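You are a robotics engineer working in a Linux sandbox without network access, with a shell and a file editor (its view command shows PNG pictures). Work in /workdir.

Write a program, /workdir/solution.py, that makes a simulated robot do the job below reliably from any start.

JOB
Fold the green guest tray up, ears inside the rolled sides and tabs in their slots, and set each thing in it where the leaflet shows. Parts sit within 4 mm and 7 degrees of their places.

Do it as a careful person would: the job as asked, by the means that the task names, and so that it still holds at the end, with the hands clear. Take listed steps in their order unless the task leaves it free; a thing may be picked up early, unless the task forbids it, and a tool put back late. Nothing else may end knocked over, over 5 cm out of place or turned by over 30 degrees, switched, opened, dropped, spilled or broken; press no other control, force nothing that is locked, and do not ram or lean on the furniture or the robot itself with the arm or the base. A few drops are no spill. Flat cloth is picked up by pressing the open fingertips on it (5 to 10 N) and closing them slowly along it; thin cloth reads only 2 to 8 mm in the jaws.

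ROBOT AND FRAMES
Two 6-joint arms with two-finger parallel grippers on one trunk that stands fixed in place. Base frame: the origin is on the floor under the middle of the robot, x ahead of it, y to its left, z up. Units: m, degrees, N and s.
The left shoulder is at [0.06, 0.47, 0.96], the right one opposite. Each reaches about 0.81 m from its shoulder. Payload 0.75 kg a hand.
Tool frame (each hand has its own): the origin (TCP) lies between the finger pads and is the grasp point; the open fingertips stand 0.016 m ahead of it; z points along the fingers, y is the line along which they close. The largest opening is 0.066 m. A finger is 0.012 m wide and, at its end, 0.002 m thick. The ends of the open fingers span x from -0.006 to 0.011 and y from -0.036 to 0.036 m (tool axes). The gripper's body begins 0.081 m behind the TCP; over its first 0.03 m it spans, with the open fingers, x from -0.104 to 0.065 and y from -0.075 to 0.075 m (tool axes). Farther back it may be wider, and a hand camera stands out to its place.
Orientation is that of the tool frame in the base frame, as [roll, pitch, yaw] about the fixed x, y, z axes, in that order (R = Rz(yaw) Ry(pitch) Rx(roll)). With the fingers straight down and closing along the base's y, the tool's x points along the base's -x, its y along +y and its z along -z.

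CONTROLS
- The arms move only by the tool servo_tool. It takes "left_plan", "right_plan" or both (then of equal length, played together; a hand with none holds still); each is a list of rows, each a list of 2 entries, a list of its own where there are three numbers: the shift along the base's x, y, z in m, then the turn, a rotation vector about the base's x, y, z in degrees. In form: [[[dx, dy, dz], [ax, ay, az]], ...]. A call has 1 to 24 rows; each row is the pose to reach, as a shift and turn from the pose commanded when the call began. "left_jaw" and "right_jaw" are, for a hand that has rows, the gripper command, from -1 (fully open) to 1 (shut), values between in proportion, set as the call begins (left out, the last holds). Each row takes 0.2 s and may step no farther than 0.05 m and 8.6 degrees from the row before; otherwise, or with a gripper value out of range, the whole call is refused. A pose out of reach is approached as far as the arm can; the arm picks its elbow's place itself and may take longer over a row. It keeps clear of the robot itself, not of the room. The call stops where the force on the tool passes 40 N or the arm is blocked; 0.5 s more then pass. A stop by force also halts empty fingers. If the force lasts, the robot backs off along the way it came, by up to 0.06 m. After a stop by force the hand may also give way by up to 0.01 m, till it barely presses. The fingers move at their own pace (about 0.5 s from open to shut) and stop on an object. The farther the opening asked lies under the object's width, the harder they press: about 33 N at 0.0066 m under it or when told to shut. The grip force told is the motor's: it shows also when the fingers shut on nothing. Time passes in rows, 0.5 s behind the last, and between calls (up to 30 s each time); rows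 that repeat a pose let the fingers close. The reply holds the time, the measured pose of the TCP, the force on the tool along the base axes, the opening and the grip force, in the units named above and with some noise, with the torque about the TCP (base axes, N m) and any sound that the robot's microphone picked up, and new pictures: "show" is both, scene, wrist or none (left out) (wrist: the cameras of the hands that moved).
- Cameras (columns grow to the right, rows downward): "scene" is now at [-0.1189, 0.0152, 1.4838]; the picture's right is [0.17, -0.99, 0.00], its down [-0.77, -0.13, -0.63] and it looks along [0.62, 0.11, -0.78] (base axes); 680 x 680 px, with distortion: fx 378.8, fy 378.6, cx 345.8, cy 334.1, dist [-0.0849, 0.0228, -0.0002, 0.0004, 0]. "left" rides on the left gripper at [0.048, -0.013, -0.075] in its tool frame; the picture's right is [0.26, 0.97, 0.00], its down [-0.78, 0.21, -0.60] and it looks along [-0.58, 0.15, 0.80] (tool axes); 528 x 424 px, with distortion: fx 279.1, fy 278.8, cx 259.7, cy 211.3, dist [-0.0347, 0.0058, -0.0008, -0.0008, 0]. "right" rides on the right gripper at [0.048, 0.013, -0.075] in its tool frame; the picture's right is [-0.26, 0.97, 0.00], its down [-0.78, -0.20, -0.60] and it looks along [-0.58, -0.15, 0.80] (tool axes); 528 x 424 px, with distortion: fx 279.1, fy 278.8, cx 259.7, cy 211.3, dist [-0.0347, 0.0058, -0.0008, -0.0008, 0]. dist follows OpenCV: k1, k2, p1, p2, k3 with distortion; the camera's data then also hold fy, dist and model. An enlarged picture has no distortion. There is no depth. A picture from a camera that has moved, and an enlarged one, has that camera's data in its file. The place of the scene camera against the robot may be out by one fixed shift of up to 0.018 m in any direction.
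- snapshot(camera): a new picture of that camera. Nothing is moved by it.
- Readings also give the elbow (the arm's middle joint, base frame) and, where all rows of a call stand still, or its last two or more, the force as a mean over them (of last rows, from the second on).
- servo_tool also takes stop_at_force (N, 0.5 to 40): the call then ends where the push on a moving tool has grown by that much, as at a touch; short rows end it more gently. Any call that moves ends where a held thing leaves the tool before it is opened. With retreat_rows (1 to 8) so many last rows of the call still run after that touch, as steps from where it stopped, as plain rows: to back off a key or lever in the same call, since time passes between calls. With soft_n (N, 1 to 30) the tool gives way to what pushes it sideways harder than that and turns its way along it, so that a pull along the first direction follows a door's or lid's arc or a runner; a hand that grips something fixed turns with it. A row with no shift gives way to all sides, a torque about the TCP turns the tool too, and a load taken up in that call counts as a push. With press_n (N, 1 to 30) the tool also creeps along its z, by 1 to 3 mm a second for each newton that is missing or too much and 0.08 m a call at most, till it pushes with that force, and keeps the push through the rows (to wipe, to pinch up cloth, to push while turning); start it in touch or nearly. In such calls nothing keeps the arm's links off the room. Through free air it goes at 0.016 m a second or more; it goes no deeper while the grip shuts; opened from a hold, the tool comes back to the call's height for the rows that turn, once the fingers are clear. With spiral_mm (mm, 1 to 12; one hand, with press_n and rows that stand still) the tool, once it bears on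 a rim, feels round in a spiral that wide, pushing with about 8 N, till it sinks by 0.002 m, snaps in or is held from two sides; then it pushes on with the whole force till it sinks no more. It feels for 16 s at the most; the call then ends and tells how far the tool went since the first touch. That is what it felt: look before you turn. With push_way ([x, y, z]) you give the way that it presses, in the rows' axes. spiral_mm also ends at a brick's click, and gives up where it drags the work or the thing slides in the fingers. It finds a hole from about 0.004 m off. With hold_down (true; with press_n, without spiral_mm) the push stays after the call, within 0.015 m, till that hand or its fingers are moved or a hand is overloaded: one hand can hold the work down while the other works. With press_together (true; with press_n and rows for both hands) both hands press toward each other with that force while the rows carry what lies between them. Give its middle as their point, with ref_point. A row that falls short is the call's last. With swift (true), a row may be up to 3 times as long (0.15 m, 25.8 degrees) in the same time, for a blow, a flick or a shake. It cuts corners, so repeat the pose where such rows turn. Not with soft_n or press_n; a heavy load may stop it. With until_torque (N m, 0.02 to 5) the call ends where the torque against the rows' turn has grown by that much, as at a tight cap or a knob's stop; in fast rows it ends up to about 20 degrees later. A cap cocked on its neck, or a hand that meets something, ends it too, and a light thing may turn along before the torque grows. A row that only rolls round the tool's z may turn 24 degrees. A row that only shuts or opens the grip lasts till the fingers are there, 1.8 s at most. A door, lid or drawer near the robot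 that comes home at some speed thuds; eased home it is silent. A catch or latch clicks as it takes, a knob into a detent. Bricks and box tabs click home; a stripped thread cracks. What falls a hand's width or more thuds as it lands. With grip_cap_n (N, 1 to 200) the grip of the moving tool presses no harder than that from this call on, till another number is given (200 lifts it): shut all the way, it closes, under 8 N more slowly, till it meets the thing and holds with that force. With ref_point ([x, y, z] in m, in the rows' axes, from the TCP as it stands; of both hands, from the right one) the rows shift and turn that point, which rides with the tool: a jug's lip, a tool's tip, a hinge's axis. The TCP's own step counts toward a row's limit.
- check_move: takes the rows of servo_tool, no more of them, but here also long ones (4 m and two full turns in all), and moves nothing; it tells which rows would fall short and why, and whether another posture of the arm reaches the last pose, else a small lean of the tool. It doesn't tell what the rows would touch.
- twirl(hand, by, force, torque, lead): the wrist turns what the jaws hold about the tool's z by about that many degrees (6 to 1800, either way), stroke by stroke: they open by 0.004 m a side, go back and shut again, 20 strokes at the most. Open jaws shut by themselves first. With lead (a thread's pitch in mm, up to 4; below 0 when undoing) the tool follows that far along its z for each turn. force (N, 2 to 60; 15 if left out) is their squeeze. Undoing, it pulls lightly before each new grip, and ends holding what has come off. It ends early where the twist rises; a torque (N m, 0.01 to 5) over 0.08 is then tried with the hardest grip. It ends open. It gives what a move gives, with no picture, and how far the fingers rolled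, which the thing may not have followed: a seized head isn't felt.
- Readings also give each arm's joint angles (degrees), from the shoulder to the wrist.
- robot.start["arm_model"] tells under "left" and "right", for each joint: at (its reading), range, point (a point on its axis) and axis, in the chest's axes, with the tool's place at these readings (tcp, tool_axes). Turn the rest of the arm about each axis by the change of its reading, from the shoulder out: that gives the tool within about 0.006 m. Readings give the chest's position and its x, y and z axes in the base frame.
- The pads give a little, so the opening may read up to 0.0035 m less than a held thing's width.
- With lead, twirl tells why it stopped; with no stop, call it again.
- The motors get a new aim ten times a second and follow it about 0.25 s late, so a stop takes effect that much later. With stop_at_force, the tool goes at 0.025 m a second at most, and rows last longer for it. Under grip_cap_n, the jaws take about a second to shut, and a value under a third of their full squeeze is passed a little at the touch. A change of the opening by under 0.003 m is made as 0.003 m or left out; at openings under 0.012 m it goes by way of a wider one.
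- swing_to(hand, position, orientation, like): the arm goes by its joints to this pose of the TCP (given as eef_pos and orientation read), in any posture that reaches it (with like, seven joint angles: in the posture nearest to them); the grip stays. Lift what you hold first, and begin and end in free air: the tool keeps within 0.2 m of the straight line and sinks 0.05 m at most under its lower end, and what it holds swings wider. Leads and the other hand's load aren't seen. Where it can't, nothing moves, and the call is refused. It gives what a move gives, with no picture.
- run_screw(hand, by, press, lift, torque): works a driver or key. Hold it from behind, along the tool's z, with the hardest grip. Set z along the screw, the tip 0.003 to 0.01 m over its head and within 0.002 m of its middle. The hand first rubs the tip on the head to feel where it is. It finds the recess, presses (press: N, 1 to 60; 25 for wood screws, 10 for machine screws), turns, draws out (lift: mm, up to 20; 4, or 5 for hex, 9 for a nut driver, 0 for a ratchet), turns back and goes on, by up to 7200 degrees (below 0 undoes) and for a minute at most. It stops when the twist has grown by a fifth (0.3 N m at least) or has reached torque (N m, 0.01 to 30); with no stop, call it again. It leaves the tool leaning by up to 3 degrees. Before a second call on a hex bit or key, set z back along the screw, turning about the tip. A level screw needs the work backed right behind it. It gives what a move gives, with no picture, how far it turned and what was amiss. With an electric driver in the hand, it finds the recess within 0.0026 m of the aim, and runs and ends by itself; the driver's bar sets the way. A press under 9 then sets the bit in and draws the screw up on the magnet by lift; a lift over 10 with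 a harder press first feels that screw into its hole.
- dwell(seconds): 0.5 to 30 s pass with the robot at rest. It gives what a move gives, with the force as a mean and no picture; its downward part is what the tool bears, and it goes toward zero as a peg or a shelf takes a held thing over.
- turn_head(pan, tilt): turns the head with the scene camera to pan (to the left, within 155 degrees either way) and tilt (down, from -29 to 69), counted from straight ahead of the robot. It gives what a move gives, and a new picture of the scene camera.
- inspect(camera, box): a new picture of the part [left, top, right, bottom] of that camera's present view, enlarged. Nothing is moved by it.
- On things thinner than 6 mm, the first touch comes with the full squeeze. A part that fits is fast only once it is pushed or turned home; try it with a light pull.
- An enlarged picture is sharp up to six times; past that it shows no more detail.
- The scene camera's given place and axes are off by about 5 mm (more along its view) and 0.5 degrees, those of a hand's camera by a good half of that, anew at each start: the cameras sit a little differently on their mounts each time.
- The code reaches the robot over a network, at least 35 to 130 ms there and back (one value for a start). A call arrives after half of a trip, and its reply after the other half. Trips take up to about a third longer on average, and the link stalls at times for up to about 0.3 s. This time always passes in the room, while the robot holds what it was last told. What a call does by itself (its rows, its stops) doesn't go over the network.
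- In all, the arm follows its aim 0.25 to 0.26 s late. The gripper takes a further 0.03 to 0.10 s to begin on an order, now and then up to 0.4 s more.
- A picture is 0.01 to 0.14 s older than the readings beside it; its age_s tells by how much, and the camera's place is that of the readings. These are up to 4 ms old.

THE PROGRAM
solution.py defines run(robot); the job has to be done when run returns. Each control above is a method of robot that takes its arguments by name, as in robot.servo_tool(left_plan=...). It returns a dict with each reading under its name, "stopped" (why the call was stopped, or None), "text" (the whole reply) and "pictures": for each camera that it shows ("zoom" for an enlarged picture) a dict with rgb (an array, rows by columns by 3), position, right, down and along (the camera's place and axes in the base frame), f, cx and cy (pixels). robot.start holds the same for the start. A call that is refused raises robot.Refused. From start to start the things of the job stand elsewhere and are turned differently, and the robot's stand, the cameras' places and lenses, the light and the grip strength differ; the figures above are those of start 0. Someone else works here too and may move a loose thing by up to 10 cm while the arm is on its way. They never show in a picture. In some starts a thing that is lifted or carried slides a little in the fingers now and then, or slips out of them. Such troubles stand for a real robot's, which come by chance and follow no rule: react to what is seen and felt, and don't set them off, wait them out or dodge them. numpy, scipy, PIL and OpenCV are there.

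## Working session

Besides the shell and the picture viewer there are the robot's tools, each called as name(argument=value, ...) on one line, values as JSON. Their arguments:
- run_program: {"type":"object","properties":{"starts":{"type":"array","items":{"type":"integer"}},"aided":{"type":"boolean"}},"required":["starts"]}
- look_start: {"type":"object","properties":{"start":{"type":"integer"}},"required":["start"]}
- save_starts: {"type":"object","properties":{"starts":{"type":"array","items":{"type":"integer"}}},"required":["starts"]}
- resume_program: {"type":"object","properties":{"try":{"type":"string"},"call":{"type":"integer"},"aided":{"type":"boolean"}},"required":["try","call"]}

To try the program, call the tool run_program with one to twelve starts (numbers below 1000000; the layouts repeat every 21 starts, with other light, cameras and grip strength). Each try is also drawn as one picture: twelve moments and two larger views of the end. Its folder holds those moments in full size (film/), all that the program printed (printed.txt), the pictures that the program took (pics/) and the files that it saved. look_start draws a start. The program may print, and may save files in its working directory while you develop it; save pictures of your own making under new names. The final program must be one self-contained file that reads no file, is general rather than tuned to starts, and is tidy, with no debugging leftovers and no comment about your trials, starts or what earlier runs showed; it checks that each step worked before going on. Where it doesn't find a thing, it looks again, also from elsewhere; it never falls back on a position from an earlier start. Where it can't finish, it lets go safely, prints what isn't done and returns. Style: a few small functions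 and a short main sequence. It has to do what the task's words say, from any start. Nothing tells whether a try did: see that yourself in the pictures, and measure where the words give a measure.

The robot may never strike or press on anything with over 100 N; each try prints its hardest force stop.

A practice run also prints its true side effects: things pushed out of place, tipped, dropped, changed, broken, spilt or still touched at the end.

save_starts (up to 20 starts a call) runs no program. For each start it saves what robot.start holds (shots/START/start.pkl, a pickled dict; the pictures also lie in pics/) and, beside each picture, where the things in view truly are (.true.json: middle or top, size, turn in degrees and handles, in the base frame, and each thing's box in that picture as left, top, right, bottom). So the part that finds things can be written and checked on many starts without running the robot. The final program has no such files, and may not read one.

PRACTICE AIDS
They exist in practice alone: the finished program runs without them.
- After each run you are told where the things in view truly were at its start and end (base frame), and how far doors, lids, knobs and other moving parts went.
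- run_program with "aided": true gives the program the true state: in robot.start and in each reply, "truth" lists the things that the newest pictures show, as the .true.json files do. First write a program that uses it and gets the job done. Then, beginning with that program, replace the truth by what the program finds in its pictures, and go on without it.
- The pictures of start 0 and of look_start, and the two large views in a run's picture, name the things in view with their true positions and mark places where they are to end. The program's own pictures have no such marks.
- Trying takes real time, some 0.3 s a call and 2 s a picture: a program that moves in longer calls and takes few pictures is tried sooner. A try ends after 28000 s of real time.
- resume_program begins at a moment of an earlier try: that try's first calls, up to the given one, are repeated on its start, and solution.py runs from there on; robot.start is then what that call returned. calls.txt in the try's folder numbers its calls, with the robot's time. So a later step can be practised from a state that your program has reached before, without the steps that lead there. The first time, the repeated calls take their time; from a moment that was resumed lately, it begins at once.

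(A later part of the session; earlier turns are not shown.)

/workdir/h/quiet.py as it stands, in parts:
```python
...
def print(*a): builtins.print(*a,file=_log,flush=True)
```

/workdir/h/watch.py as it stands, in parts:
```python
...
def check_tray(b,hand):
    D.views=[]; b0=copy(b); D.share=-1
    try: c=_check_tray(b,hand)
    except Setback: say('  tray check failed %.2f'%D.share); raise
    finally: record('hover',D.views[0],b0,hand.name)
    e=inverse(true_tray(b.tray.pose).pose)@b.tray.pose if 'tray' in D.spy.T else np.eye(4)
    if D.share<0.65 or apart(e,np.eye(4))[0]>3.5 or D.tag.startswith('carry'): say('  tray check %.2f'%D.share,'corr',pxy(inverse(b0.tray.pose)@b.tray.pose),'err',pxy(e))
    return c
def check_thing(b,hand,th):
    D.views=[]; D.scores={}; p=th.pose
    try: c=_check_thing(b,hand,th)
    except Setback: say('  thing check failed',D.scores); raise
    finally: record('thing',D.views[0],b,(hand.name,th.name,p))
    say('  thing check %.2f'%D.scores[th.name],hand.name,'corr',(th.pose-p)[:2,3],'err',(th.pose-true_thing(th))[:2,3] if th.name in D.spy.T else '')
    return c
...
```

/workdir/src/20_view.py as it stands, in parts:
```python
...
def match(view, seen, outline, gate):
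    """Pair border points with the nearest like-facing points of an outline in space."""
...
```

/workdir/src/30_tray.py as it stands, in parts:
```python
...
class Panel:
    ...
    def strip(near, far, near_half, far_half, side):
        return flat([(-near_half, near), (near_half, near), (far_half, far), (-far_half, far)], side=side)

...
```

run_program(starts=[11,13,1,4,7,9], aided=true)

```text
start 11: the program ran to its end; ended at 1527 s after 598 calls; force stops 0; side effects: none; picture: runs/068_start11/film.png
truly, at the start (base frame, m): green guest tray middle [0.39, 0.067, 0.741], turned -80.0 degrees; mouthwash middle [0.413, -0.161, 0.776], turned 72.0 degrees; hand lotion middle [0.563, 0.372, 0.776], turned -59.0 degrees; guest soap middle [0.344, 0.371, 0.751], turned 20.0 degrees; cotton pad box middle [0.311, -0.146, 0.752], turned 128.0 degrees; lip balm tin middle [0.476, 0.365, 0.75], turned -70.0 degrees; green guest tray left inner wall middle [0.361, 0.237, 0.741], turned to -0.0 degrees (shut 90.0, open 0.0); green guest tray left wall top middle [0.365, 0.215, 0.741], turned to -0.0 degrees (shut 90.0, open 0.0); green guest tray left outer wall middle [0.369, 0.192, 0.741], turned to 0.0 degrees (shut 90.0, open 0.0); green guest tray left front ear middle [0.294, 0.179, 0.741], turned to -0.0 degrees (shut 90.0, open 0.0); green guest tray left back ear middle [0.443, 0.205, 0.741], turned to 0.0 degrees (shut 90.0, open 0.0); green guest tray right front ear middle [0.337, -0.072, 0.741], turned to 0.0 degrees (shut 90.0, open 0.0); green guest tray front wall middle [0.314, 0.053, 0.741], turned to -0.0 degrees (shut 90.0, open 0.0); guest tray leaflet middle [0.577, 0.096, 0.888], turned -88.0 degrees; green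 guest tray right outer wall middle [0.412, -0.059, 0.741], turned to 0.0 degrees (shut 90.0, open 0.0); green guest tray right wall top middle [0.416, -0.082, 0.741], turned to -0.0 degrees (shut 90.0, open 0.0)
truly, at the end (base frame, m): green guest tray middle [0.372, 0.09, 0.741], turned -87.0 degrees; mouthwash middle [0.396, 0.147, 0.778], turned 95.0 degrees; hand lotion middle [0.399, 0.093, 0.778], turned -66.0 degrees; guest soap middle [0.344, 0.13, 0.753], turned 93.0 degrees; cotton pad box middle [0.349, 0.046, 0.754], turned 93.0 degrees; lip balm tin middle [0.398, 0.036, 0.752], turned 99.0 degrees; small trim ring middle [0.322, 0.469, 0.754], turned -90.0 degrees; small flush button middle [0.322, 0.542, 0.761], turned -90.0 degrees; cover plate middle [0.446, 0.531, 0.767], turned -90.0 degrees; large flush button middle [0.322, 0.615, 0.761], turned -90.0 degrees; green guest tray left wall top middle [0.366, 0.194, 0.783], turned to 89.3 degrees (shut 90.0, open 0.0); green guest tray left outer wall middle [0.366, 0.196, 0.762], turned to 89.4 degrees (shut 90.0, open 0.0); green guest tray left front ear middle [0.334, 0.192, 0.761], turned to 89.5 degrees (shut 90.0, open 0.0); green guest tray left inner wall middle [0.366, 0.191, 0.762], turned to 90.5 degrees (shut 90.0, open 0.0); flush plate leaflet middle [0.584, 0.695, 0.897], turned -90.0 degrees; back plate middle [0.422, 0.765, 0.769], turned -90.0 degrees
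truly, parts that move: green guest tray left inner wall turns from 90 (shut) to 0 (open) degrees: -0 at the start, -0 to 105.7 on the way, 90.5 at the end; green guest tray left wall top turns from 90 (shut) to 0 (open) degrees: -0 at the start, -0 to 101.2 on the way, 89.3 at the end; green guest tray left outer wall turns from 90 (shut) to 0 (open) degrees: 0 at the start, 0 to 89.7 on the way, 89.4 at the end; green guest tray left front ear turns from 90 (shut) to 0 (open) degrees: -0 at the start, -56.2 to 163.5 on the way, 89.5 at the end; green guest tray left back ear turns from 90 (shut) to 0 (open) degrees: 0 at the start, -61.5 to 170.3 on the way, 89.5 at the end; green guest tray right front ear turns from 90 (shut) to 0 (open) degrees: 0 at the start, -56.2 to 161.1 on the way, 89.5 at the end; green guest tray front wall turns from 90 (shut) to 0 (open) degrees: -0 at the start, -0 to 156.1 on the way, 89.9 at the end; green guest tray right outer wall turns from 90 (shut) to 0 (open) degrees: 0 at the start, 0 to 90 on the way, 89.4 at the end

start 13: the program ran to its end; ended at 1580 s after 594 calls; force stops 0; side effects: none; picture: runs/068_start13/film.png
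truly, at the start (base frame, m): green guest tray middle [0.446, 0.026, 0.741], turned 92.0 degrees; mouthwash middle [0.43, -0.191, 0.776], turned -98.0 degrees; hand lotion middle [0.634, 0.318, 0.776], turned -48.0 degrees; guest soap middle [0.378, 0.306, 0.751], turned -73.0 degrees; cotton pad box middle [0.346, -0.195, 0.752], turned -174.0 degrees; lip balm tin middle [0.456, 0.304, 0.75], turned -111.0 degrees; green guest tray left back ear middle [0.374, -0.104, 0.741], turned to 0.0 degrees (shut 90.0, open 0.0); green guest tray right back ear middle [0.366, 0.151, 0.741], turned to 0.0 degrees (shut 90.0, open 0.0); green guest tray left outer wall middle [0.45, -0.101, 0.741], turned to 0.0 degrees (shut 90.0, open 0.0); green guest tray right inner wall middle [0.44, 0.199, 0.741], turned to -0.0 degrees (shut 90.0, open 0.0); green guest tray left wall top middle [0.451, -0.124, 0.741], turned to -0.0 degrees (shut 90.0, open 0.0); green guest tray right wall top middle [0.441, 0.176, 0.741], turned to -0.0 degrees (shut 90.0, open 0.0); green guest tray back wall middle [0.369, 0.023, 0.741], turned to -0.0 degrees (shut 90.0, open 0.0); green guest tray left inner wall middle [0.451, -0.147, 0.741], turned to -0.0 degrees (shut 90.0, open 0.0); green guest tray right outer wall middle [0.442, 0.153, 0.741], turned to 0.0 degrees (shut 90.0, open 0.0); green guest tray right front ear middle [0.517, 0.156, 0.741], turned to 0.0 degrees (shut 90.0, open 0.0)
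truly, at the end (base frame, m): green guest tray middle [0.391, 0.044, 0.741], turned 90.0 degrees; mouthwash middle [0.362, -0.009, 0.778], turned -97.0 degrees; hand lotion middle [0.362, 0.046, 0.778], turned 177.0 degrees; guest soap middle [0.416, 0.003, 0.753], turned 90.0 degrees; cotton pad box middle [0.414, 0.086, 0.754], turned 89.0 degrees; lip balm tin middle [0.364, 0.101, 0.752], turned 54.0 degrees; small flush button middle [0.372, 0.492, 0.761], turned -90.0 degrees; small trim ring middle [0.372, 0.419, 0.754], turned -90.0 degrees; large flush button middle [0.372, 0.565, 0.761], turned -90.0 degrees; cover plate middle [0.496, 0.481, 0.767], turned -90.0 degrees; green guest tray right wall top middle [0.392, 0.148, 0.783], turned to 88.3 degrees (shut 90.0, open 0.0); green guest tray right back ear middle [0.359, 0.148, 0.761], turned to 89.5 degrees (shut 90.0, open 0.0); back plate middle [0.472, 0.715, 0.769], turned -90.0 degrees; green guest tray right outer wall middle [0.392, 0.15, 0.762], turned to 89.3 degrees (shut 90.0, open 0.0); flush plate leaflet middle [0.634, 0.645, 0.897], turned -90.0 degrees; green guest tray right inner wall middle [0.392, 0.145, 0.763], turned to 91.4 degrees (shut 90.0, open 0.0)
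truly, parts that move: green guest tray left back ear turns from 90 (shut) to 0 (open) degrees: 0 at the start, -16.5 to 165.2 on the way, 89.5 at the end; green guest tray right back ear turns from 90 (shut) to 0 (open) degrees: 0 at the start, -16.5 to 164.9 on the way, 89.5 at the end; green guest tray left outer wall turns from 90 (shut) to 0 (open) degrees: 0 at the start, 0 to 89.6 on the way, 89.4 at the end; green guest tray right inner wall turns from 90 (shut) to 0 (open) degrees: -0 at the start, -0 to 106.5 on the way, 91.4 at the end; green guest tray left wall top turns from 90 (shut) to 0 (open) degrees: -0 at the start, -0 to 101.3 on the way, 88.6 at the end; green guest tray right wall top turns from 90 (shut) to 0 (open) degrees: -0 at the start, -0 to 102.2 on the way, 88.3 at the end; green guest tray back wall turns from 90 (shut) to 0 (open) degrees: -0 at the start, -0 to 144.7 on the way, 89.4 at the end; green guest tray left inner wall turns from 90 (shut) to 0 (open) degrees: -0 at the start, -0 to 105 on the way, 91.7 at the end

start 1: the program ran to its end; ended at 303 s after 129 calls; force stops 0; side effects: none; picture: runs/068_start1/film.png
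truly, at the start (base frame, m): green guest tray middle [0.485, 0.152, 0.741], turned -77.0 degrees; mouthwash middle [0.588, -0.129, 0.776], turned -104.0 degrees; hand lotion middle [0.577, 0.352, 0.776], turned -33.0 degrees; guest soap middle [0.398, 0.375, 0.751], turned 139.0 degrees; cotton pad box middle [0.467, -0.155, 0.752], turned -108.0 degrees; lip balm tin middle [0.487, 0.361, 0.751], turned -159.0 degrees; green guest tray left inner wall middle [0.444, 0.32, 0.741], turned to -0.0 degrees (shut 90.0, open 0.0); green guest tray left wall top middle [0.45, 0.298, 0.741], turned to -0.0 degrees (shut 90.0, open 0.0); green guest tray left outer wall middle [0.455, 0.275, 0.741], turned to -0.0 degrees (shut 90.0, open 0.0); green guest tray left front ear middle [0.382, 0.258, 0.741], turned to -0.0 degrees (shut 90.0, open 0.0); green guest tray left back ear middle [0.529, 0.293, 0.741], turned to 0.0 degrees (shut 90.0, open 0.0); small trim ring middle [0.422, 0.469, 0.754], turned -90.0 degrees; green guest tray right front ear middle [0.441, 0.011, 0.741], turned to -0.0 degrees (shut 90.0, open 0.0); green guest tray front wall middle [0.41, 0.134, 0.741], turned to -0.0 degrees (shut 90.0, open 0.0); green guest tray back wall middle [0.56, 0.17, 0.741], turned to -0.0 degrees (shut 90.0, open 0.0); green guest tray right inner wall middle [0.525, -0.017, 0.741], turned to -0.0 degrees (shut 90.0, open 0.0)
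truly, at the end (base frame, m): green guest tray middle [0.434, 0.055, 0.741], turned -76.0 degrees; mouthwash middle [0.588, -0.129, 0.776], turned -104.0 degrees; hand lotion middle [0.577, 0.352, 0.776], turned -33.0 degrees; guest soap middle [0.398, 0.375, 0.751], turned 139.0 degrees; cotton pad box middle [0.51, -0.16, 0.752], turned -91.0 degrees; lip balm tin middle [0.493, 0.39, 0.75], turned -130.0 degrees; small trim ring middle [0.422, 0.469, 0.754], turned -90.0 degrees; small flush button middle [0.422, 0.542, 0.761], turned -90.0 degrees; large flush button middle [0.422, 0.615, 0.761], turned -90.0 degrees; cover plate middle [0.546, 0.531, 0.767], turned -90.0 degrees; green guest tray left inner wall middle [0.392, 0.223, 0.741], turned to -0.0 degrees (shut 90.0, open 0.0); green guest tray left wall top middle [0.397, 0.201, 0.741], turned to 0.0 degrees (shut 90.0, open 0.0); green guest tray left outer wall middle [0.403, 0.178, 0.741], turned to 0.1 degrees (shut 90.0, open 0.0); green guest tray left back ear middle [0.476, 0.197, 0.741], turned to 0.0 degrees (shut 90.0, open 0.0); green guest tray left front ear middle [0.33, 0.16, 0.741], turned to 0.0 degrees (shut 90.0, open 0.0); back plate middle [0.522, 0.765, 0.769], turned -90.0 degrees
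truly, parts that move: green guest tray left inner wall turns from 90 (shut) to 0 (open) degrees: -0 at the start, -0 to -0 on the way, -0 at the end; green guest tray left wall top turns from 90 (shut) to 0 (open) degrees: -0 at the start, -0 to -0 on the way, 0 at the end; green guest tray left outer wall turns from 90 (shut) to 0 (open) degrees: -0 at the start, -0 to 0.1 on the way, 0.1 at the end; green guest tray left front ear turns from 90 (shut) to 0 (open) degrees: -0 at the start, -0 to -0 on the way, 0 at the end; green guest tray left back ear turns from 90 (shut) to 0 (open) degrees: 0 at the start, 0 to 0 on the way, 0 at the end; green guest tray right front ear turns from 90 (shut) to 0 (open) degrees: -0 at the start, -0 to -0 on the way, 0 at the end; green guest tray front wall turns from 90 (shut) to 0 (open) degrees: -0 at the start, -0 to 0.1 on the way, 0.1 at the end; green guest tray back wall turns from 90 (shut) to 0 (open) degrees: -0 at the start, -0 to 0.3 on the way, 0.3 at the end

start 4: the program ran to its end; ended at 1403 s after 540 calls; force stops 0; side effects: none; picture: runs/068_start4/film.png
truly, at the start (base frame, m): green guest tray middle [0.442, 0.091, 0.741], turned -104.0 degrees; mouthwash middle [0.473, -0.148, 0.776], turned -122.0 degrees; hand lotion middle [0.62, 0.346, 0.776], turned 85.0 degrees; guest soap middle [0.356, 0.34, 0.751], turned -107.0 degrees; cotton pad box middle [0.382, -0.145, 0.752], turned -36.0 degrees; lip balm tin middle [0.473, 0.372, 0.75], turned -105.0 degrees; green guest tray right front ear middle [0.338, -0.014, 0.741], turned to 0.0 degrees (shut 90.0, open 0.0); green guest tray left inner wall middle [0.485, 0.259, 0.741], turned to -0.0 degrees (shut 90.0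, open 0.0); green guest tray right wall top middle [0.405, -0.055, 0.741], turned to -0.0 degrees (shut 90.0, open 0.0); green guest tray right inner wall middle [0.399, -0.077, 0.741], turned to -0.0 degrees (shut 90.0, open 0.0); green guest tray right outer wall middle [0.411, -0.032, 0.741], turned to 0.0 degrees (shut 90.0, open 0.0); green guest tray left wall top middle [0.48, 0.236, 0.741], turned to -0.0 degrees (shut 90.0, open 0.0); cover plate middle [0.496, 0.531, 0.767], turned -90.0 degrees; green guest tray left outer wall middle [0.474, 0.214, 0.741], turned to 0.0 degrees (shut 90.0, open 0.0); small trim ring middle [0.372, 0.469, 0.754], turned -90.0 degrees; green guest tray left front ear middle [0.401, 0.233, 0.741], turned to -0.0 degrees (shut 90.0, open 0.0)
truly, at the end (base frame, m): green guest tray middle [0.386, 0.084, 0.741], turned -90.0 degrees; mouthwash middle [0.412, 0.141, 0.778], turned 104.0 degrees; hand lotion middle [0.414, 0.083, 0.778], turned -21.0 degrees; guest soap middle [0.36, 0.126, 0.753], turned -90.0 degrees; cotton pad box middle [0.36, 0.044, 0.754], turned -90.0 degrees; lip balm tin middle [0.411, 0.029, 0.752], turned 60.0 degrees; small trim ring middle [0.372, 0.469, 0.754], turned -90.0 degrees; small flush button middle [0.372, 0.542, 0.761], turned -90.0 degrees; large flush button middle [0.372, 0.615, 0.761], turned -90.0 degrees; cover plate middle [0.496, 0.531, 0.767], turned -90.0 degrees; green guest tray left wall top middle [0.385, 0.188, 0.783], turned to 88.3 degrees (shut 90.0, open 0.0); green guest tray left front ear middle [0.353, 0.188, 0.761], turned to 89.5 degrees (shut 90.0, open 0.0); green guest tray left outer wall middle [0.385, 0.19, 0.762], turned to 89.4 degrees (shut 90.0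, open 0.0); green guest tray left inner wall middle [0.385, 0.186, 0.763], turned to 91.5 degrees (shut 90.0, open 0.0); flush plate leaflet middle [0.634, 0.695, 0.897], turned -90.0 degrees; back plate middle [0.472, 0.765, 0.769], turned -90.0 degrees
truly, parts that move: green guest tray right front ear turns from 90 (shut) to 0 (open) degrees: 0 at the start, -27.7 to 160.9 on the way, 89.5 at the end; green guest tray left inner wall turns from 90 (shut) to 0 (open) degrees: -0 at the start, -0 to 108.1 on the way, 91.5 at the end; green guest tray right wall top turns from 90 (shut) to 0 (open) degrees: -0 at the start, -0 to 101.5 on the way, 89.1 at the end; green guest tray right inner wall turns from 90 (shut) to 0 (open) degrees: -0 at the start, -0 to 108.2 on the way, 91.3 at the end; green guest tray right outer wall turns from 90 (shut) to 0 (open) degrees: 0 at the start, 0 to 89.7 on the way, 89.4 at the end; green guest tray left wall top turns from 90 (shut) to 0 (open) degrees: -0 at the start, -0 to 101.6 on the way, 88.3 at the end; green guest tray left outer wall turns from 90 (shut) to 0 (open) degrees: 0 at the start, -0.1 to 89.7 on the way, 89.4 at the end; green guest tray left front ear turns from 90 (shut) to 0 (open) degrees: -0 at the start, -27.7 to 167 on the way, 89.5 at the end

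start 7: the program ran to its end; ended at 1364 s after 557 calls; force stops 0; side effects: none; picture: runs/068_start7/film.png
truly, at the start (base frame, m): green guest tray middle [0.452, -0.073, 0.741], turned -106.0 degrees; mouthwash middle [0.544, -0.305, 0.776], turned -22.0 degrees; hand lotion middle [0.639, 0.179, 0.776], turned 81.0 degrees; guest soap middle [0.445, 0.155, 0.751], turned 37.0 degrees; cotton pad box middle [0.453, -0.351, 0.752], turned 129.0 degrees; lip balm tin middle [0.541, 0.172, 0.75], turned -62.0 degrees; green guest tray right front ear middle [0.345, -0.175, 0.741], turned to 0.0 degrees (shut 90.0, open 0.0); green guest tray right wall top middle [0.411, -0.218, 0.741], turned to -0.0 degrees (shut 90.0, open 0.0); green guest tray right outer wall middle [0.417, -0.195, 0.741], turned to 0.0 degrees (shut 90.0, open 0.0); green guest tray right inner wall middle [0.405, -0.24, 0.741], turned to -0.0 degrees (shut 90.0, open 0.0); green guest tray right back ear middle [0.49, -0.216, 0.741], turned to 0.0 degrees (shut 90.0, open 0.0); green guest tray front wall middle [0.378, -0.052, 0.741], turned to -0.0 degrees (shut 90.0, open 0.0); green guest tray back wall middle [0.526, -0.094, 0.741], turned to -0.0 degrees (shut 90.0, open 0.0); green guest tray left front ear middle [0.415, 0.07, 0.741], turned to -0.0 degrees (shut 90.0, open 0.0); guest tray leaflet middle [0.677, -0.1, 0.888], turned -92.0 degrees; green guest tray left outer wall middle [0.487, 0.049, 0.741], turned to 0.0 degrees (shut 90.0, open 0.0)
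truly, at the end (base frame, m): green guest tray middle [0.418, -0.058, 0.741], turned -90.0 degrees; mouthwash middle [0.446, -0.002, 0.778], turned 112.0 degrees; hand lotion middle [0.446, -0.059, 0.778], turned 80.0 degrees; guest soap middle [0.392, -0.015, 0.753], turned 90.0 degrees; cotton pad box middle [0.392, -0.101, 0.754], turned 89.0 degrees; lip balm tin middle [0.443, -0.113, 0.752], turned -138.0 degrees; large flush button middle [0.422, 0.415, 0.761], turned -90.0 degrees; small flush button middle [0.422, 0.342, 0.761], turned -90.0 degrees; small trim ring middle [0.422, 0.269, 0.754], turned -90.0 degrees; back plate middle [0.522, 0.565, 0.769], turned -90.0 degrees; cover plate middle [0.546, 0.331, 0.767], turned -90.0 degrees; flush plate board middle [0.552, 0.555, 0.749], turned -90.0 degrees; green guest tray right wall top middle [0.417, -0.162, 0.783], turned to 88.8 degrees (shut 90.0, open 0.0); green guest tray right front ear middle [0.385, -0.162, 0.761], turned to 89.5 degrees (shut 90.0, open 0.0); green guest tray right outer wall middle [0.417, -0.164, 0.762], turned to 89.4 degrees (shut 90.0, open 0.0); green guest tray right inner wall middle [0.417, -0.159, 0.763], turned to 91.6 degrees (shut 90.0, open 0.0)
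truly, parts that move: green guest tray right front ear turns from 90 (shut) to 0 (open) degrees: 0 at the start, -37.3 to 166.6 on the way, 89.5 at the end; green guest tray right wall top turns from 90 (shut) to 0 (open) degrees: -0 at the start, -0.1 to 101.3 on the way, 88.8 at the end; green guest tray right outer wall turns from 90 (shut) to 0 (open) degrees: 0 at the start, 0 to 89.7 on the way, 89.4 at the end; green guest tray right inner wall turns from 90 (shut) to 0 (open) degrees: -0 at the start, -0 to 107.6 on the way, 91.6 at the end; green guest tray right back ear turns from 90 (shut) to 0 (open) degrees: 0 at the start, -31.2 to 166.1 on the way, 89.5 at the end; green guest tray front wall turns from 90 (shut) to 0 (open) degrees: -0 at the start, -0 to 151.5 on the way, 89.8 at the end; green guest tray back wall turns from 90 (shut) to 0 (open) degrees: -0 at the start, -0 to 150.4 on the way, 89.8 at the end; green guest tray left front ear turns from 90 (shut) to 0 (open) degrees: -0 at the start, -37.3 to 164.9 on the way, 89.5 at the end

start 9: the program ran to its end; ended at 1786 s after 675 calls; force stops 0; side effects: none; picture: runs/068_start9/film.png
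truly, at the start (base frame, m): green guest tray middle [0.44, 0.057, 0.741], turned -100.0 degrees; mouthwash middle [0.344, -0.151, 0.776], turned -65.0 degrees; hand lotion middle [0.402, 0.296, 0.776], turned 113.0 degrees; guest soap middle [0.619, 0.327, 0.751], turned -55.0 degrees; cotton pad box middle [0.412, -0.194, 0.752], turned 180.0 degrees; lip balm tin middle [0.515, 0.322, 0.75], turned -91.0 degrees; green guest tray left inner wall middle [0.469, 0.228, 0.741], turned to -0.0 degrees (shut 90.0, open 0.0); green guest tray left wall top middle [0.465, 0.205, 0.741], turned to -0.0 degrees (shut 90.0, open 0.0); green guest tray left front ear middle [0.387, 0.195, 0.741], turned to -0.0 degrees (shut 90.0, open 0.0); green guest tray left outer wall middle [0.461, 0.182, 0.741], turned to 0.0 degrees (shut 90.0, open 0.0); small trim ring middle [0.372, 0.419, 0.754], turned -90.0 degrees; green guest tray left back ear middle [0.536, 0.17, 0.741], turned to 0.0 degrees (shut 90.0, open 0.0); green guest tray right front ear middle [0.345, -0.056, 0.741], turned to 0.0 degrees (shut 90.0, open 0.0); cover plate middle [0.496, 0.481, 0.767], turned -90.0 degrees; small flush button middle [0.372, 0.492, 0.761], turned -90.0 degrees; guest tray leaflet middle [0.632, 0.055, 0.888], turned -90.0 degrees
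truly, at the end (base frame, m): green guest tray middle [0.38, 0.046, 0.741], turned -88.0 degrees; mouthwash middle [0.406, 0.102, 0.778], turned -28.0 degrees; hand lotion middle [0.408, 0.047, 0.778], turned 104.0 degrees; guest soap middle [0.354, 0.086, 0.753], turned -88.0 degrees; cotton pad box middle [0.356, 0.003, 0.754], turned -89.0 degrees; lip balm tin middle [0.407, -0.008, 0.752], turned 18.0 degrees; small flush button middle [0.372, 0.492, 0.761], turned -90.0 degrees; small trim ring middle [0.372, 0.419, 0.754], turned -90.0 degrees; large flush button middle [0.372, 0.565, 0.761], turned -90.0 degrees; cover plate middle [0.496, 0.481, 0.767], turned -90.0 degrees; green guest tray left wall top middle [0.377, 0.15, 0.783], turned to 89.7 degrees (shut 90.0, open 0.0); green guest tray left outer wall middle [0.377, 0.152, 0.762], turned to 89.3 degrees (shut 90.0, open 0.0); green guest tray left front ear middle [0.345, 0.149, 0.761], turned to 89.5 degrees (shut 90.0, open 0.0); back plate middle [0.472, 0.715, 0.769], turned -90.0 degrees; green guest tray left inner wall middle [0.377, 0.147, 0.762], turned to 90.0 degrees (shut 90.0, open 0.0); flush plate leaflet middle [0.634, 0.645, 0.897], turned -90.0 degrees
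truly, parts that move: green guest tray left inner wall turns from 90 (shut) to 0 (open) degrees: -0 at the start, -0 to 107.5 on the way, 90 at the end; green guest tray left wall top turns from 90 (shut) to 0 (open) degrees: -0 at the start, -0 to 101.1 on the way, 89.7 at the end; green guest tray left front ear turns from 90 (shut) to 0 (open) degrees: -0 at the start, -34.5 to 165.1 on the way, 89.5 at the end; green guest tray left outer wall turns from 90 (shut) to 0 (open) degrees: 0 at the start, 0 to 89.7 on the way, 89.3 at the end; green guest tray left back ear turns from 90 (shut) to 0 (open) degrees: 0 at the start, -34.3 to 172 on the way, 89.5 at the end; green guest tray right front ear turns from 90 (shut) to 0 (open) degrees: 0 at the start, -34.5 to 163.7 on the way, 89.5 at the end; green guest tray right wall top turns from 90 (shut) to 0 (open) degrees: -0 at the start, -0 to 101.4 on the way, 90 at the end; green guest tray right inner wall turns from 90 (shut) to 0 (open) degrees: -0 at the start, -0 to 108.1 on the way, 90.3 at the end
```

```bash
cd /workdir; cat > lg.sh <<'E'
#!/bin/bash
# lg.sh RUN : condensed logs
for d in runs/$1_start*; do echo "== $d"; python3 - $d <<'P'
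import sys,re
out=[]
for l in open(sys.argv[1]+'/log.txt'):
    l=l.rstrip(); m=re.match(r'(\d+)\|\d+ +(.*)',l); t=m.group(2) if m else l
    if t.startswith('look'):
        sh=re.search(r'sh \[([^\]]*)\]',t).group(1); sc=[float(x) for x in re.search(r'sc ((?:\d\.\d\d ?)+)',t).group(1).split()]
        if 'TRUE' in t or '[' in t.split('err')[-1] or ',' in sh or float(sh)<0.7 or min(sc)<0.47: out.append('\n  '+m.group(1)+' '+t+'\n')
    elif t.startswith('SOUND'): out.append('*' if 'click' in t else '<'+t[6:40]+'>')
    elif t.startswith('>'): out.append(m.group(1)+t.replace('> ',':').replace('carry ','').replace('crease_','c').replace('fold_','').replace(' 90.0)',')').strip())
    elif t.startswith('thing check') and 'failed' not in t: pass
    elif t.startswith('tray check') and 'failed' not in t:
        if float(t.split()[2])<0.6: out.append('<'+t+'>')
    elif t.startswith('room'): pass
    else: out.append('<'+t+'>')
print(' '.join(out))
P
done
E
chmod +x lg.sh; ./lg.sh 068
```

```text
== runs/068_start1
<edge 345 board 429 right -160 place (411.4 60.0 0.0) leaflet (623.5 122.7 2.6)> 
  60 look (480.0 153.6 13.6) sh [0.93] sc 0.57 0.50 0.55 0.73 0.62 0 0 0 0 0 0 0 0 0 0 0 0 p1 9s err (0.0 0.0 0.0) [lip balm tin off [ 2.4  0.9 -1. ] tilt 4]
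 60:lip balm tin (485.4 390.1) 83:cotton pad box (505.4 -159.9) 107:slide 
  119 look (441.1 60.8 14.2) sh [0.92] sc 0.54 0.52 0.57 0.70 0.76 0 0 92 0 0 0 0 0 0 0 0 0 p1 9s err (0.3 0.5 -0.4) TRUE 0 0 0 0 0 0 0 0 -0 0 -0 -0
 119:slide 
  129 look (430.2 57.1 14.5) sh [0.93] sc 0.54 0.50 0.56 0.70 0.76 0 0 92 0 0 0 0 0 0 0 0 0 p1 10s err (0.4 1.0 -0.1) TRUE 0 0 0 0 0 0 0 0 -0 0 -0 -0
 129:wall 1 <t):> <  File "solution.py", line 1948, in run> <    try: _run(D.spy)> <         ~~~~^^^^^^^> <  File "solution.py", line 1809, in run> <    persist(rig, lambda: advance(bench), MOST_STEPS)> <    ~~~~~~~^^^^^^^^^^^^^^^^^^^^^^^^^^^^^^^^^^^^^^^^^> <  File "solution.py", line 1793, in persist> <    result = step()> <  File "solution.py", line 1809, in <lambda>> <    persist(rig, lambda: advance(bench), MOST_STEPS)> <                         ~~~~~~~^^^^^^^> <  File "solution.py", line 1945, in advance> <    return _advance(b)> <  File "solution.py", line 1780, in advance> <    fold_further(bench)> <    ~~~~~~~~~~~~^^^^^^^> <  File "solution.py", line 1730, in fold_further> <    step(bench, *arguments)> <    ~~~~^^^^^^^^^^^^^^^^^^^> <  File "solution.py", line 1880, in g> <    D.tag=f.__name__+''.join(' '+(x.name if isinstance(x,Thing) else str(x)) for x in a if isinstance(x,(int,list,Thing))); checkpoint(bench); say('>',D.tag,pxy(a[1].goal) if f.__name__=='carry' else ''); return f(bench,*a)> <                                                                                                                                                                                                                    ~^^^^^^^^^^> <  File "solution.py", line 1485, in fold_wall> <    bench.make_pair(holds, sweeps, bench.sides())> <    ~~~~~~~~~~~~~~~^^^^^^^^^^^^^^^^^^^^^^^^^^^^^^> <  File "solution.py",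 line 1185, in make_pair> <    hold, work = self.choose_pair(holds, works, sides)> <    ^^^^^^^^^^> <TypeError: cannot unpack non-iterable NoneType object> <> <end>
== runs/068_start11
<edge 255 board 428 right -167 place (366.7 90.0 0.0) leaflet (526.7 100.1 1.5)> 64:mouthwash (464.7 -167.0) 89:cotton pad box (304.7 -147.0) 107:slide 120:wall -1 143:shift 159:cback_wall 187:wall 1 207:ear -1 1 230:ear 1 1 253:ear -1 -1 276:ear 1 -1 301:cend 1 317:cend -1 337:roll_end 1 * 369:roll_end -1 * 403:lip balm tin (405.0 37.9 93.4) <lip balm tin seen (-0.7 2.2 -0.0) true (-0.3 2.9 -0.0)> 428:hand lotion (403.9 92.9 93.4) <hand lotion seen (2.8 1.1 0.0) true (2.6 0.8 -0.0)> 456:hand lotion (404.1 93.0 93.4) <hand lotion seen (1.4 0.3 -0.0) true (1.6 0.9 -0.0)> 480:mouthwash (400.9 147.5 93.4) <thing check failed {'mouthwash': 0}> <Setback: the mouthwash is not where it was> 489:mouthwash (400.9 147.5 93.4) <mouthwash seen (3.4 -1.4 0.0) true (3.6 -1.1 -0.0)> 516:mouthwash (401.0 147.4 93.4) <mouthwash seen (0.6 0.2 -0.0) true (0.7 1.0 0.0)> 538:cotton pad box (352.6 47.4 93.4) <cotton pad box seen (-0.8 -0.3 0.6) true (-0.7 -0.7 0.0)> 560:guest soap (347.7 131.5 93.4) <Setback: the guest soap is not in the hand> 576:guest soap (347.9 131.3 93.4) <guest soap seen (-0.0 -0.2 0.6) true (-0.6 -0.1 0.0)> <The tray is folded and filled.> <end>
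== runs/068_start13
<edge 298 board 376 right -204 place (385.0 40.0 0.0) leaflet (564.2 21.0 1.5)> 64:mouthwash (498.2 -203.5) 91:slide 103:slide 115:wall -1 137:cback_wall 167:wall 1 190:ear -1 1 214:ear 1 1 239:ear -1 -1 267:ear 1 -1 294:cend 1 313:cend -1 335:shift 351:roll_end 1 * 385:roll_end -1 * 423:lip balm tin (360.0 98.8 90.2) <lip balm tin seen (1.4 -1.4 0.0) true (1.0 1.0 -0.0)> 444:hand lotion (358.2 43.8 90.2) <hand lotion seen (1.3 0.4 0.0) true (1.0 1.0 0.0)> 465:mouthwash (358.3 -11.2 90.2) <mouthwash seen (1.9 1.4 0.0) true (2.0 2.0 -0.0)> 489:cotton pad box (498.2 6.5) <thing check failed {'cotton pad box': np.float32(0.4175497)}> <Setback: the cotton pad box is not where it was> 496:cotton pad box (498.2 6.5) 520:cotton pad box (411.9 86.1 90.2) <cotton pad box seen (-0.6 2.4 -0.7) true (0.0 3.0 -1.0)> 544:mouthwash (359.9 -11.3 89.7) <mouthwash seen (1.1 -0.3 -0.0) true (2.0 1.0 0.0)> 567:guest soap (413.9 1.3 89.7) <tray check 0.56 corr (-0.2 -0.3 -0.3) err (-1.2 0.2 -0.6)> <guest soap seen (0.3 -0.2 0.3) true (1.0 1.0 0.0)> <The tray is folded and filled.> <end>
== runs/068_start4
<edge 303 board 425 right -158 place (385.0 80.0 0.0) leaflet (577.7 97.1 -1.1)> 58:mouthwash (503.3 -158.1) 81:cotton pad box (383.3 -158.1) 97:slide 107:slide 116:wall -1 139:shift 151:cback_wall 179:wall 1 199:ear -1 1 223:ear 1 1 250:ear -1 -1 272:ear 1 -1 296:cend 1 314:cend -1 333:shift 345:roll_end 1 * 377:roll_end -1 * 415:lip balm tin (413.9 27.4 90.3) <lip balm tin seen (-0.1 -0.9 0.0) true (-0.0 1.0 -0.0)> 439:hand lotion (415.8 82.6 90.4) <hand lotion seen (-1.3 -1.1 0.0) true (-1.0 0.0 -0.0)> 462:mouthwash (415.5 137.6 90.4) <thing check failed {'mouthwash': 0}> <Setback: the mouthwash is not where it was> 471:mouthwash (415.5 137.6 90.4) <mouthwash seen (1.0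 1.4 0.0) true (2.0 2.0 -0.0)> 496:cotton pad box (362.2 40.4 90.3) <cotton pad box seen (1.4 -0.3 -0.2) true (2.0 0.0 -0.0)> 520:guest soap (361.7 124.0 90.2) <guest soap seen (0.5 -1.2 -0.3) true (0.0 0.0 -0.0)> <The tray is folded and filled.> <end>
== runs/068_start7
<edge 351 board 225 right -359 place (417.0 -60.0 0.0) leaflet (622.6 -98.4 -2.0)> 64:guest soap (441.0 180.7) <Setback: the guest soap is not in the hand> 80:guest soap (391.0 180.7) 96:slide 109:wall -1 133:shift 151:cback_wall 174:wall 1 199:ear -1 1 224:ear 1 1 252:ear -1 -1 276:ear 1 -1 300:cend 1 320:cend -1 338:roll_end 1 * 374:shift 389:roll_end -1 * 427:lip balm tin (443.3 -114.1 89.5) <lip balm tin seen (-0.1 -0.8 0.0) true (0.0 1.0 0.0)> 454:hand lotion (446.4 -59.0 89.4) <hand lotion seen (-0.6 -0.0 -0.0) true (-1.0 0.0 0.0)> 480:mouthwash (447.0 -4.0 89.5) <mouthwash seen (0.5 1.0 0.0) true (1.0 0.0 0.0)> 508:cotton pad box (392.1 -100.4 89.4) <cotton pad box seen (-1.0 -0.1 -0.9) true (-1.0 -0.0 -1.0)> 531:guest soap (392.8 -16.5 89.4) <guest soap seen (0.1 1.2 -0.4) true (1.0 -0.0 0.0)> <The tray is folded and filled.> <end>
== runs/068_start9
<edge 302 board 375 right -202 place (385.0 40.0 0.0) leaflet (580.2 58.7 -0.5)> 64:hand lotion (401.9 317.7) 84:mouthwash (501.9 -202.3) <thing check failed {'mouthwash': np.float32(0.2890415)}> <Setback: the mouthwash is not where it was> 93:mouthwash (501.9 -202.3) 122:slide 133:wall -1 156:shift 168:cback_wall 194:wall 1 218:wall -1 243:ear -1 1 270:ear 1 1 295:ear -1 -1 319:ear 1 -1 344:cend 1 360:cend -1 383:roll_end 1 * 421:roll_end -1 * 454:lip balm tin (415.4 -11.5 90.7) <thing check failed {'lip balm tin': 0}> <Setback: the lip balm tin is not where it was> 
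  463 look (389.3 42.9 0.7) sh [0.64] sc 0.61 0.53 0.63 0.75 0.82 90 90 90 90 90 90 90 89 92 90 89 92 p-1 8s err (-0.3 1.2 -0.8)
 463:lip balm tin (416.0 -11.7 90.7) 
  486 look (389.4 43.1 0.7) sh [0.63] sc 0.61 0.52 0.61 0.75 0.78 90 90 90 90 90 90 90 89 92 90 89 92 p-1 7s err (-0.1 1.3 -0.8)
 <lip balm tin seen (2.2 1.2 0.0) true (2.6 1.9 0.0)> 486:lip balm tin (416.1 -11.6 90.7) 
  508 look (389.4 43.0 0.7) sh [0.62] sc 0.61 0.53 0.65 0.80 0.78 90 90 90 90 90 90 90 89 92 90 89 92 p-1 9s err (-0.1 1.3 -0.8)
 <lip balm tin seen (0.8 1.3 0.0) true (1.6 1.9 -0.0)> 508:hand lotion (417.4 43.4 90.7) 
  532 look (389.3 42.9 0.7) sh [0.62] sc 0.61 0.64 0.63 0.75 0.77 90 90 90 90 90 90 90 89 92 90 89 92 p-1 10s err (-0.2 1.2 -0.8)
 <hand lotion seen (0.7 -0.6 0.0) true (1.5 -1.0 0.0)> 532:mouthwash (416.6 98.3 90.7) 
  561 look (389.5 43.0 0.7) sh [0.62] sc 0.68 0.63 0.61 0.79 0.77 90 90 90 90 90 90 90 89 92 90 89 92 p-1 11s err (-0.1 1.3 -0.8)
 <mouthwash seen (0.4 2.1 0.0) true (1.5 1.0 0.0)> 561:cotton pad box (364.0 0.7 90.7) 
  584 look (389.5 43.1 0.7) sh [0.62] sc 0.67 0.64 0.67 0.79 0.77 90 90 90 90 90 90 90 89 92 90 89 92 p-1 12s err (-0.1 1.3 -0.8)
 <cotton pad box seen (-0.3 1.4 -0.2) true (0.5 0.7 -1.0)> 584:guest soap (362.9 84.7 90.7) <tray check 0.52 corr (0.5 -0.3 0.1) err (0.4 1.1 -0.7)> 
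  607 look (381.0 45.4 1.7) sh [0.59] sc 0.69 0.65 0.67 0.71 0.77 90 90 90 90 90 90 90 89 92 90 89 92 p-1 14s err (-1.5 0.8 -0.8)
 <guest soap seen (-1.6 -7.1 0.8) true (-1.3 -7.4 0.0)> 607:mouthwash (407.4 101.2 91.7) 
  633 look (381.0 45.4 1.7) sh [0.67] sc 0.60 0.64 0.68 0.73 0.76 90 90 90 90 90 90 90 89 92 90 89 92 p-1 14s err (-1.5 0.8 -0.9)
 <mouthwash seen (0.0 -0.2 -0.0) true (0.1 0.1 0.0)> 633:hand lotion (409.0 46.2 91.7) 
  657 look (381.0 45.4 1.7) sh [0.67] sc 0.61 0.66 0.70 0.72 0.77 90 90 90 90 90 90 90 89 92 90 89 92 p-1 14s err (-1.5 0.8 -0.9)
 <hand lotion seen (-0.2 -1.2 0.0) true (0.0 -0.0 0.0)> 657:guest soap (353.8 86.6 91.7) 
  675 look (381.1 45.4 1.7) sh [0.67] sc 0.65 0.66 0.67 0.63 0.77 90 90 90 90 90 90 90 89 92 90 89 92 p-1 12s err (-1.4 0.8 -0.9)
 <guest soap seen (-1.5 -1.5 0.3) true (-1.1 -1.4 0.0)> <The tray is folded and filled.> <end>
```

```bash
cd /workdir && grep -v "room\|SOUND" runs/068_start7/log.txt | sed -n 2,12p | cut -c1-220; echo; grep -v "room\|SOUND" runs/068_start11/log.txt | tail -32 | cut -c1-220; echo; grep -v "room\|SOUND" runs/068_start9/log.txt | sed -n '2,12p' | cut -c1-200; sed -n 76,100p runs/068_start7/calls.txt | cut -c1-260
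```

```text
64|130   look (453.1 -74.2 -16.1) sh [0.92] sc 0.61 0.62 0.66 0.75 0.78 0 0 0 4 0 0 0 0 0 0 0 0 p1 8s err (-0.0 -0.0 0.0)
64|130 > carry guest soap (441.0 180.7 90.0)
67|147   thing check 0.81 left corr [0.7 0.7] err [-0.2 -0.4]
Setback: the guest soap is not in the hand
80|170   look (453.0 -74.2 -16.1) sh [0.93] sc 0.58 0.63 0.67 0.71 0.78 0 0 0 4 0 0 0 0 0 0 0 0 p1 9s err (-0.0 0.0 -0.0)
80|170 > carry guest soap (391.0 180.7 90.0)
82|185   thing check 0.81 left corr [0.2 0.6] err [ 0.4 -0.2]
96|216   look (453.1 -74.2 -16.1) sh [0.93] sc 0.59 0.61 0.67 0.72 0.78 0 0 0 4 0 0 0 0 0 0 0 0 p1 13s err (0.0 0.0 0.0)
96|216 > slide 
109|252   look (432.1 -55.5 -16.6) sh [0.92] sc 0.62 0.62 0.64 0.69 0.78 0 0 0 1 0 0 0 0 0 0 0 0 p1 11s err (0.1 -0.3 -0.5)
109|252 > fold_wall -1 

480|1240   look (376.2 90.9 3.4) sh [0.74] sc 0.62 0.67 0.59 0.70 0.79 90 90 90 90 90 90 90 89 92 90 89 92 p-1 8s err (-0.4 -0.1 0.4)
480|1240     hand lotion seen (1.4 0.3 -0.0) true (1.6 0.9 -0.0)
480|1240 > carry mouthwash (400.9 147.5 93.4)
483|1257   thing check failed {'mouthwash': 0}
Setback: the mouthwash is not where it was
489|1266   look (376.2 90.9 3.4) sh [0.73] sc 0.61 0.65 0.59 0.73 0.79 90 90 90 90 90 90 90 89 92 90 89 92 p-1 8s err (-0.3 -0.0 0.5)
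489|1266 > carry mouthwash (400.9 147.5 93.4)
492|1283   thing check 0.00 right corr [0. 0.] err [0.5 0.8]
500|1304   tray check 1.00 corr (-0.6 1.3 0.3) err (-1.0 1.3 0.7)
516|1329   look (376.3 90.9 3.4) sh [0.73] sc 0.66 0.64 0.57 0.71 0.80 90 90 90 90 90 90 90 89 92 90 89 92 p-1 10s err (-0.3 -0.1 0.4)
516|1329     mouthwash seen (3.4 -1.4 0.0) true (3.6 -1.1 -0.0)
516|1329 > carry mouthwash (401.0 147.4 93.4)
519|1348   thing check 0.84 left corr [-0.5  0.5] err [-0.9  0.5]
526|1366   tray check 0.85 corr (0.6 0.8 0.3) err (0.4 0.8 0.7)
538|1384   look (376.1 90.9 3.4) sh [0.73] sc 0.65 0.64 0.60 0.73 0.79 90 90 90 90 90 90 90 89 92 90 89 92 p-1 11s err (-0.5 -0.0 0.4)
538|1384     mouthwash seen (0.6 0.2 -0.0) true (0.7 1.0 0.0)
538|1384 > carry cotton pad box (352.6 47.4 93.4)
540|1400   thing check 0.65 right corr [ 1.3 -1.7] err [ 1.4 -1.1]
546|1414   tray check 0.76 corr (0.5 -0.5 0.2) err (-0.0 -0.5 0.6)
560|1436   look (376.2 91.1 3.4) sh [0.74] sc 0.66 0.64 0.64 0.71 0.80 90 90 90 90 90 90 90 89 92 90 89 92 p-1 11s err (-0.4 0.2 0.4)
560|1436     cotton pad box seen (-0.8 -0.3 0.6) true (-0.7 -0.7 0.0)
560|1436 > carry guest soap (347.7 131.5 93.4)
562|1450   thing check 0.85 left corr [0.3 1. ] err [-1.7  0.7]
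Setback: the guest soap is not in the hand
576|1471   look (376.3 90.9 3.4) sh [0.74] sc 0.66 0.66 0.64 0.74 0.79 90 90 90 90 90 90 90 89 92 90 89 92 p-1 11s err (-0.3 -0.1 0.4)
576|1471 > carry guest soap (347.9 131.3 93.4)
578|1486   thing check 0.86 left corr [-0.1  0.9] err [-1.6  0.7]
588|1506   tray check 0.77 corr (0.6 0.8 -0.0) err (0.3 0.7 0.3)
598|1523   look (376.1 90.8 3.4) sh [0.74] sc 0.67 0.64 0.65 0.62 0.79 90 90 90 90 90 90 90 89 92 90 89 92 p-1 13s err (-0.5 -0.1 0.4)
598|1523     guest soap seen (-0.0 -0.2 0.6) true (-0.6 -0.1 0.0)
The tray is folded and filled.
598|1523 end

64|133   look (442.5 56.2 -9.5) sh [0.94] sc 0.58 0.52 0.63 0.78 0.82 0 0 0 0 0 0 0 0 0 0 0 0 p1 8s err (0.0 0.0 -0.0)
64|133 > carry hand lotion (401.9 317.7 90.0)
67|152   thing check 0.46 left corr [1.9 0.9] err [2.5 0.8]
84|186   look (442.5 56.2 -9.5) sh [0.93] sc 0.57 0.53 0.62 0.79 0.82 0 0 0 0 0 0 0 0 0 0 0 0 p1 11s err (-0.0 -0.0 -0.0)
84|186 > carry mouthwash (501.9 -202.3 90.0)
87|208   thing check failed {'mouthwash': np.float32(0.2890415)}
Setback: the mouthwash is not where it was
93|218   look (442.5 56.2 -9.5) sh [0.93] sc 0.58 0.52 0.61 0.78 0.82 0 0 0 0 0 0 0 0 0 0 0 0 p1 13s err (0.0 -0.0 -0.0)
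93|218 > carry mouthwash (501.9 -202.3 90.0)
96|241   thing check 0.29 right corr [0. 0.] err [-3.   0.4]
122|298   look (442.5 56.2 -9.5) sh [0.94] sc 0.61 0.53 0.60 0.81 0.82 0 0 0 0 0 0 0 0 0 0 0 0 p1 9s err (0.0 -0.0 0.0)
76 169.2 s servo_tool
77 170.3 s turn_head
78 170.4 s inspect
79 175.3 s inspect
80 175.4 s inspect
81 184.7 s servo_tool
82 184.8 s snapshot
83 188.8 s servo_tool
84 189.8 s servo_tool
85 192.6 s servo_tool
86 195.2 s servo_tool
87 200.2 s servo_tool
88 203.0 s servo_tool
89 206.2 s servo_tool
90 207.8 s servo_tool
91 210.7 s servo_tool
92 214.7 s servo_tool
93 215.8 s turn_head
94 215.9 s inspect
95 222.5 s inspect
96 222.6 s inspect
97 233.6 s servo_tool
98 233.7 s snapshot
99 237.1 s servo_tool
100 238.1 s servo_tool
```

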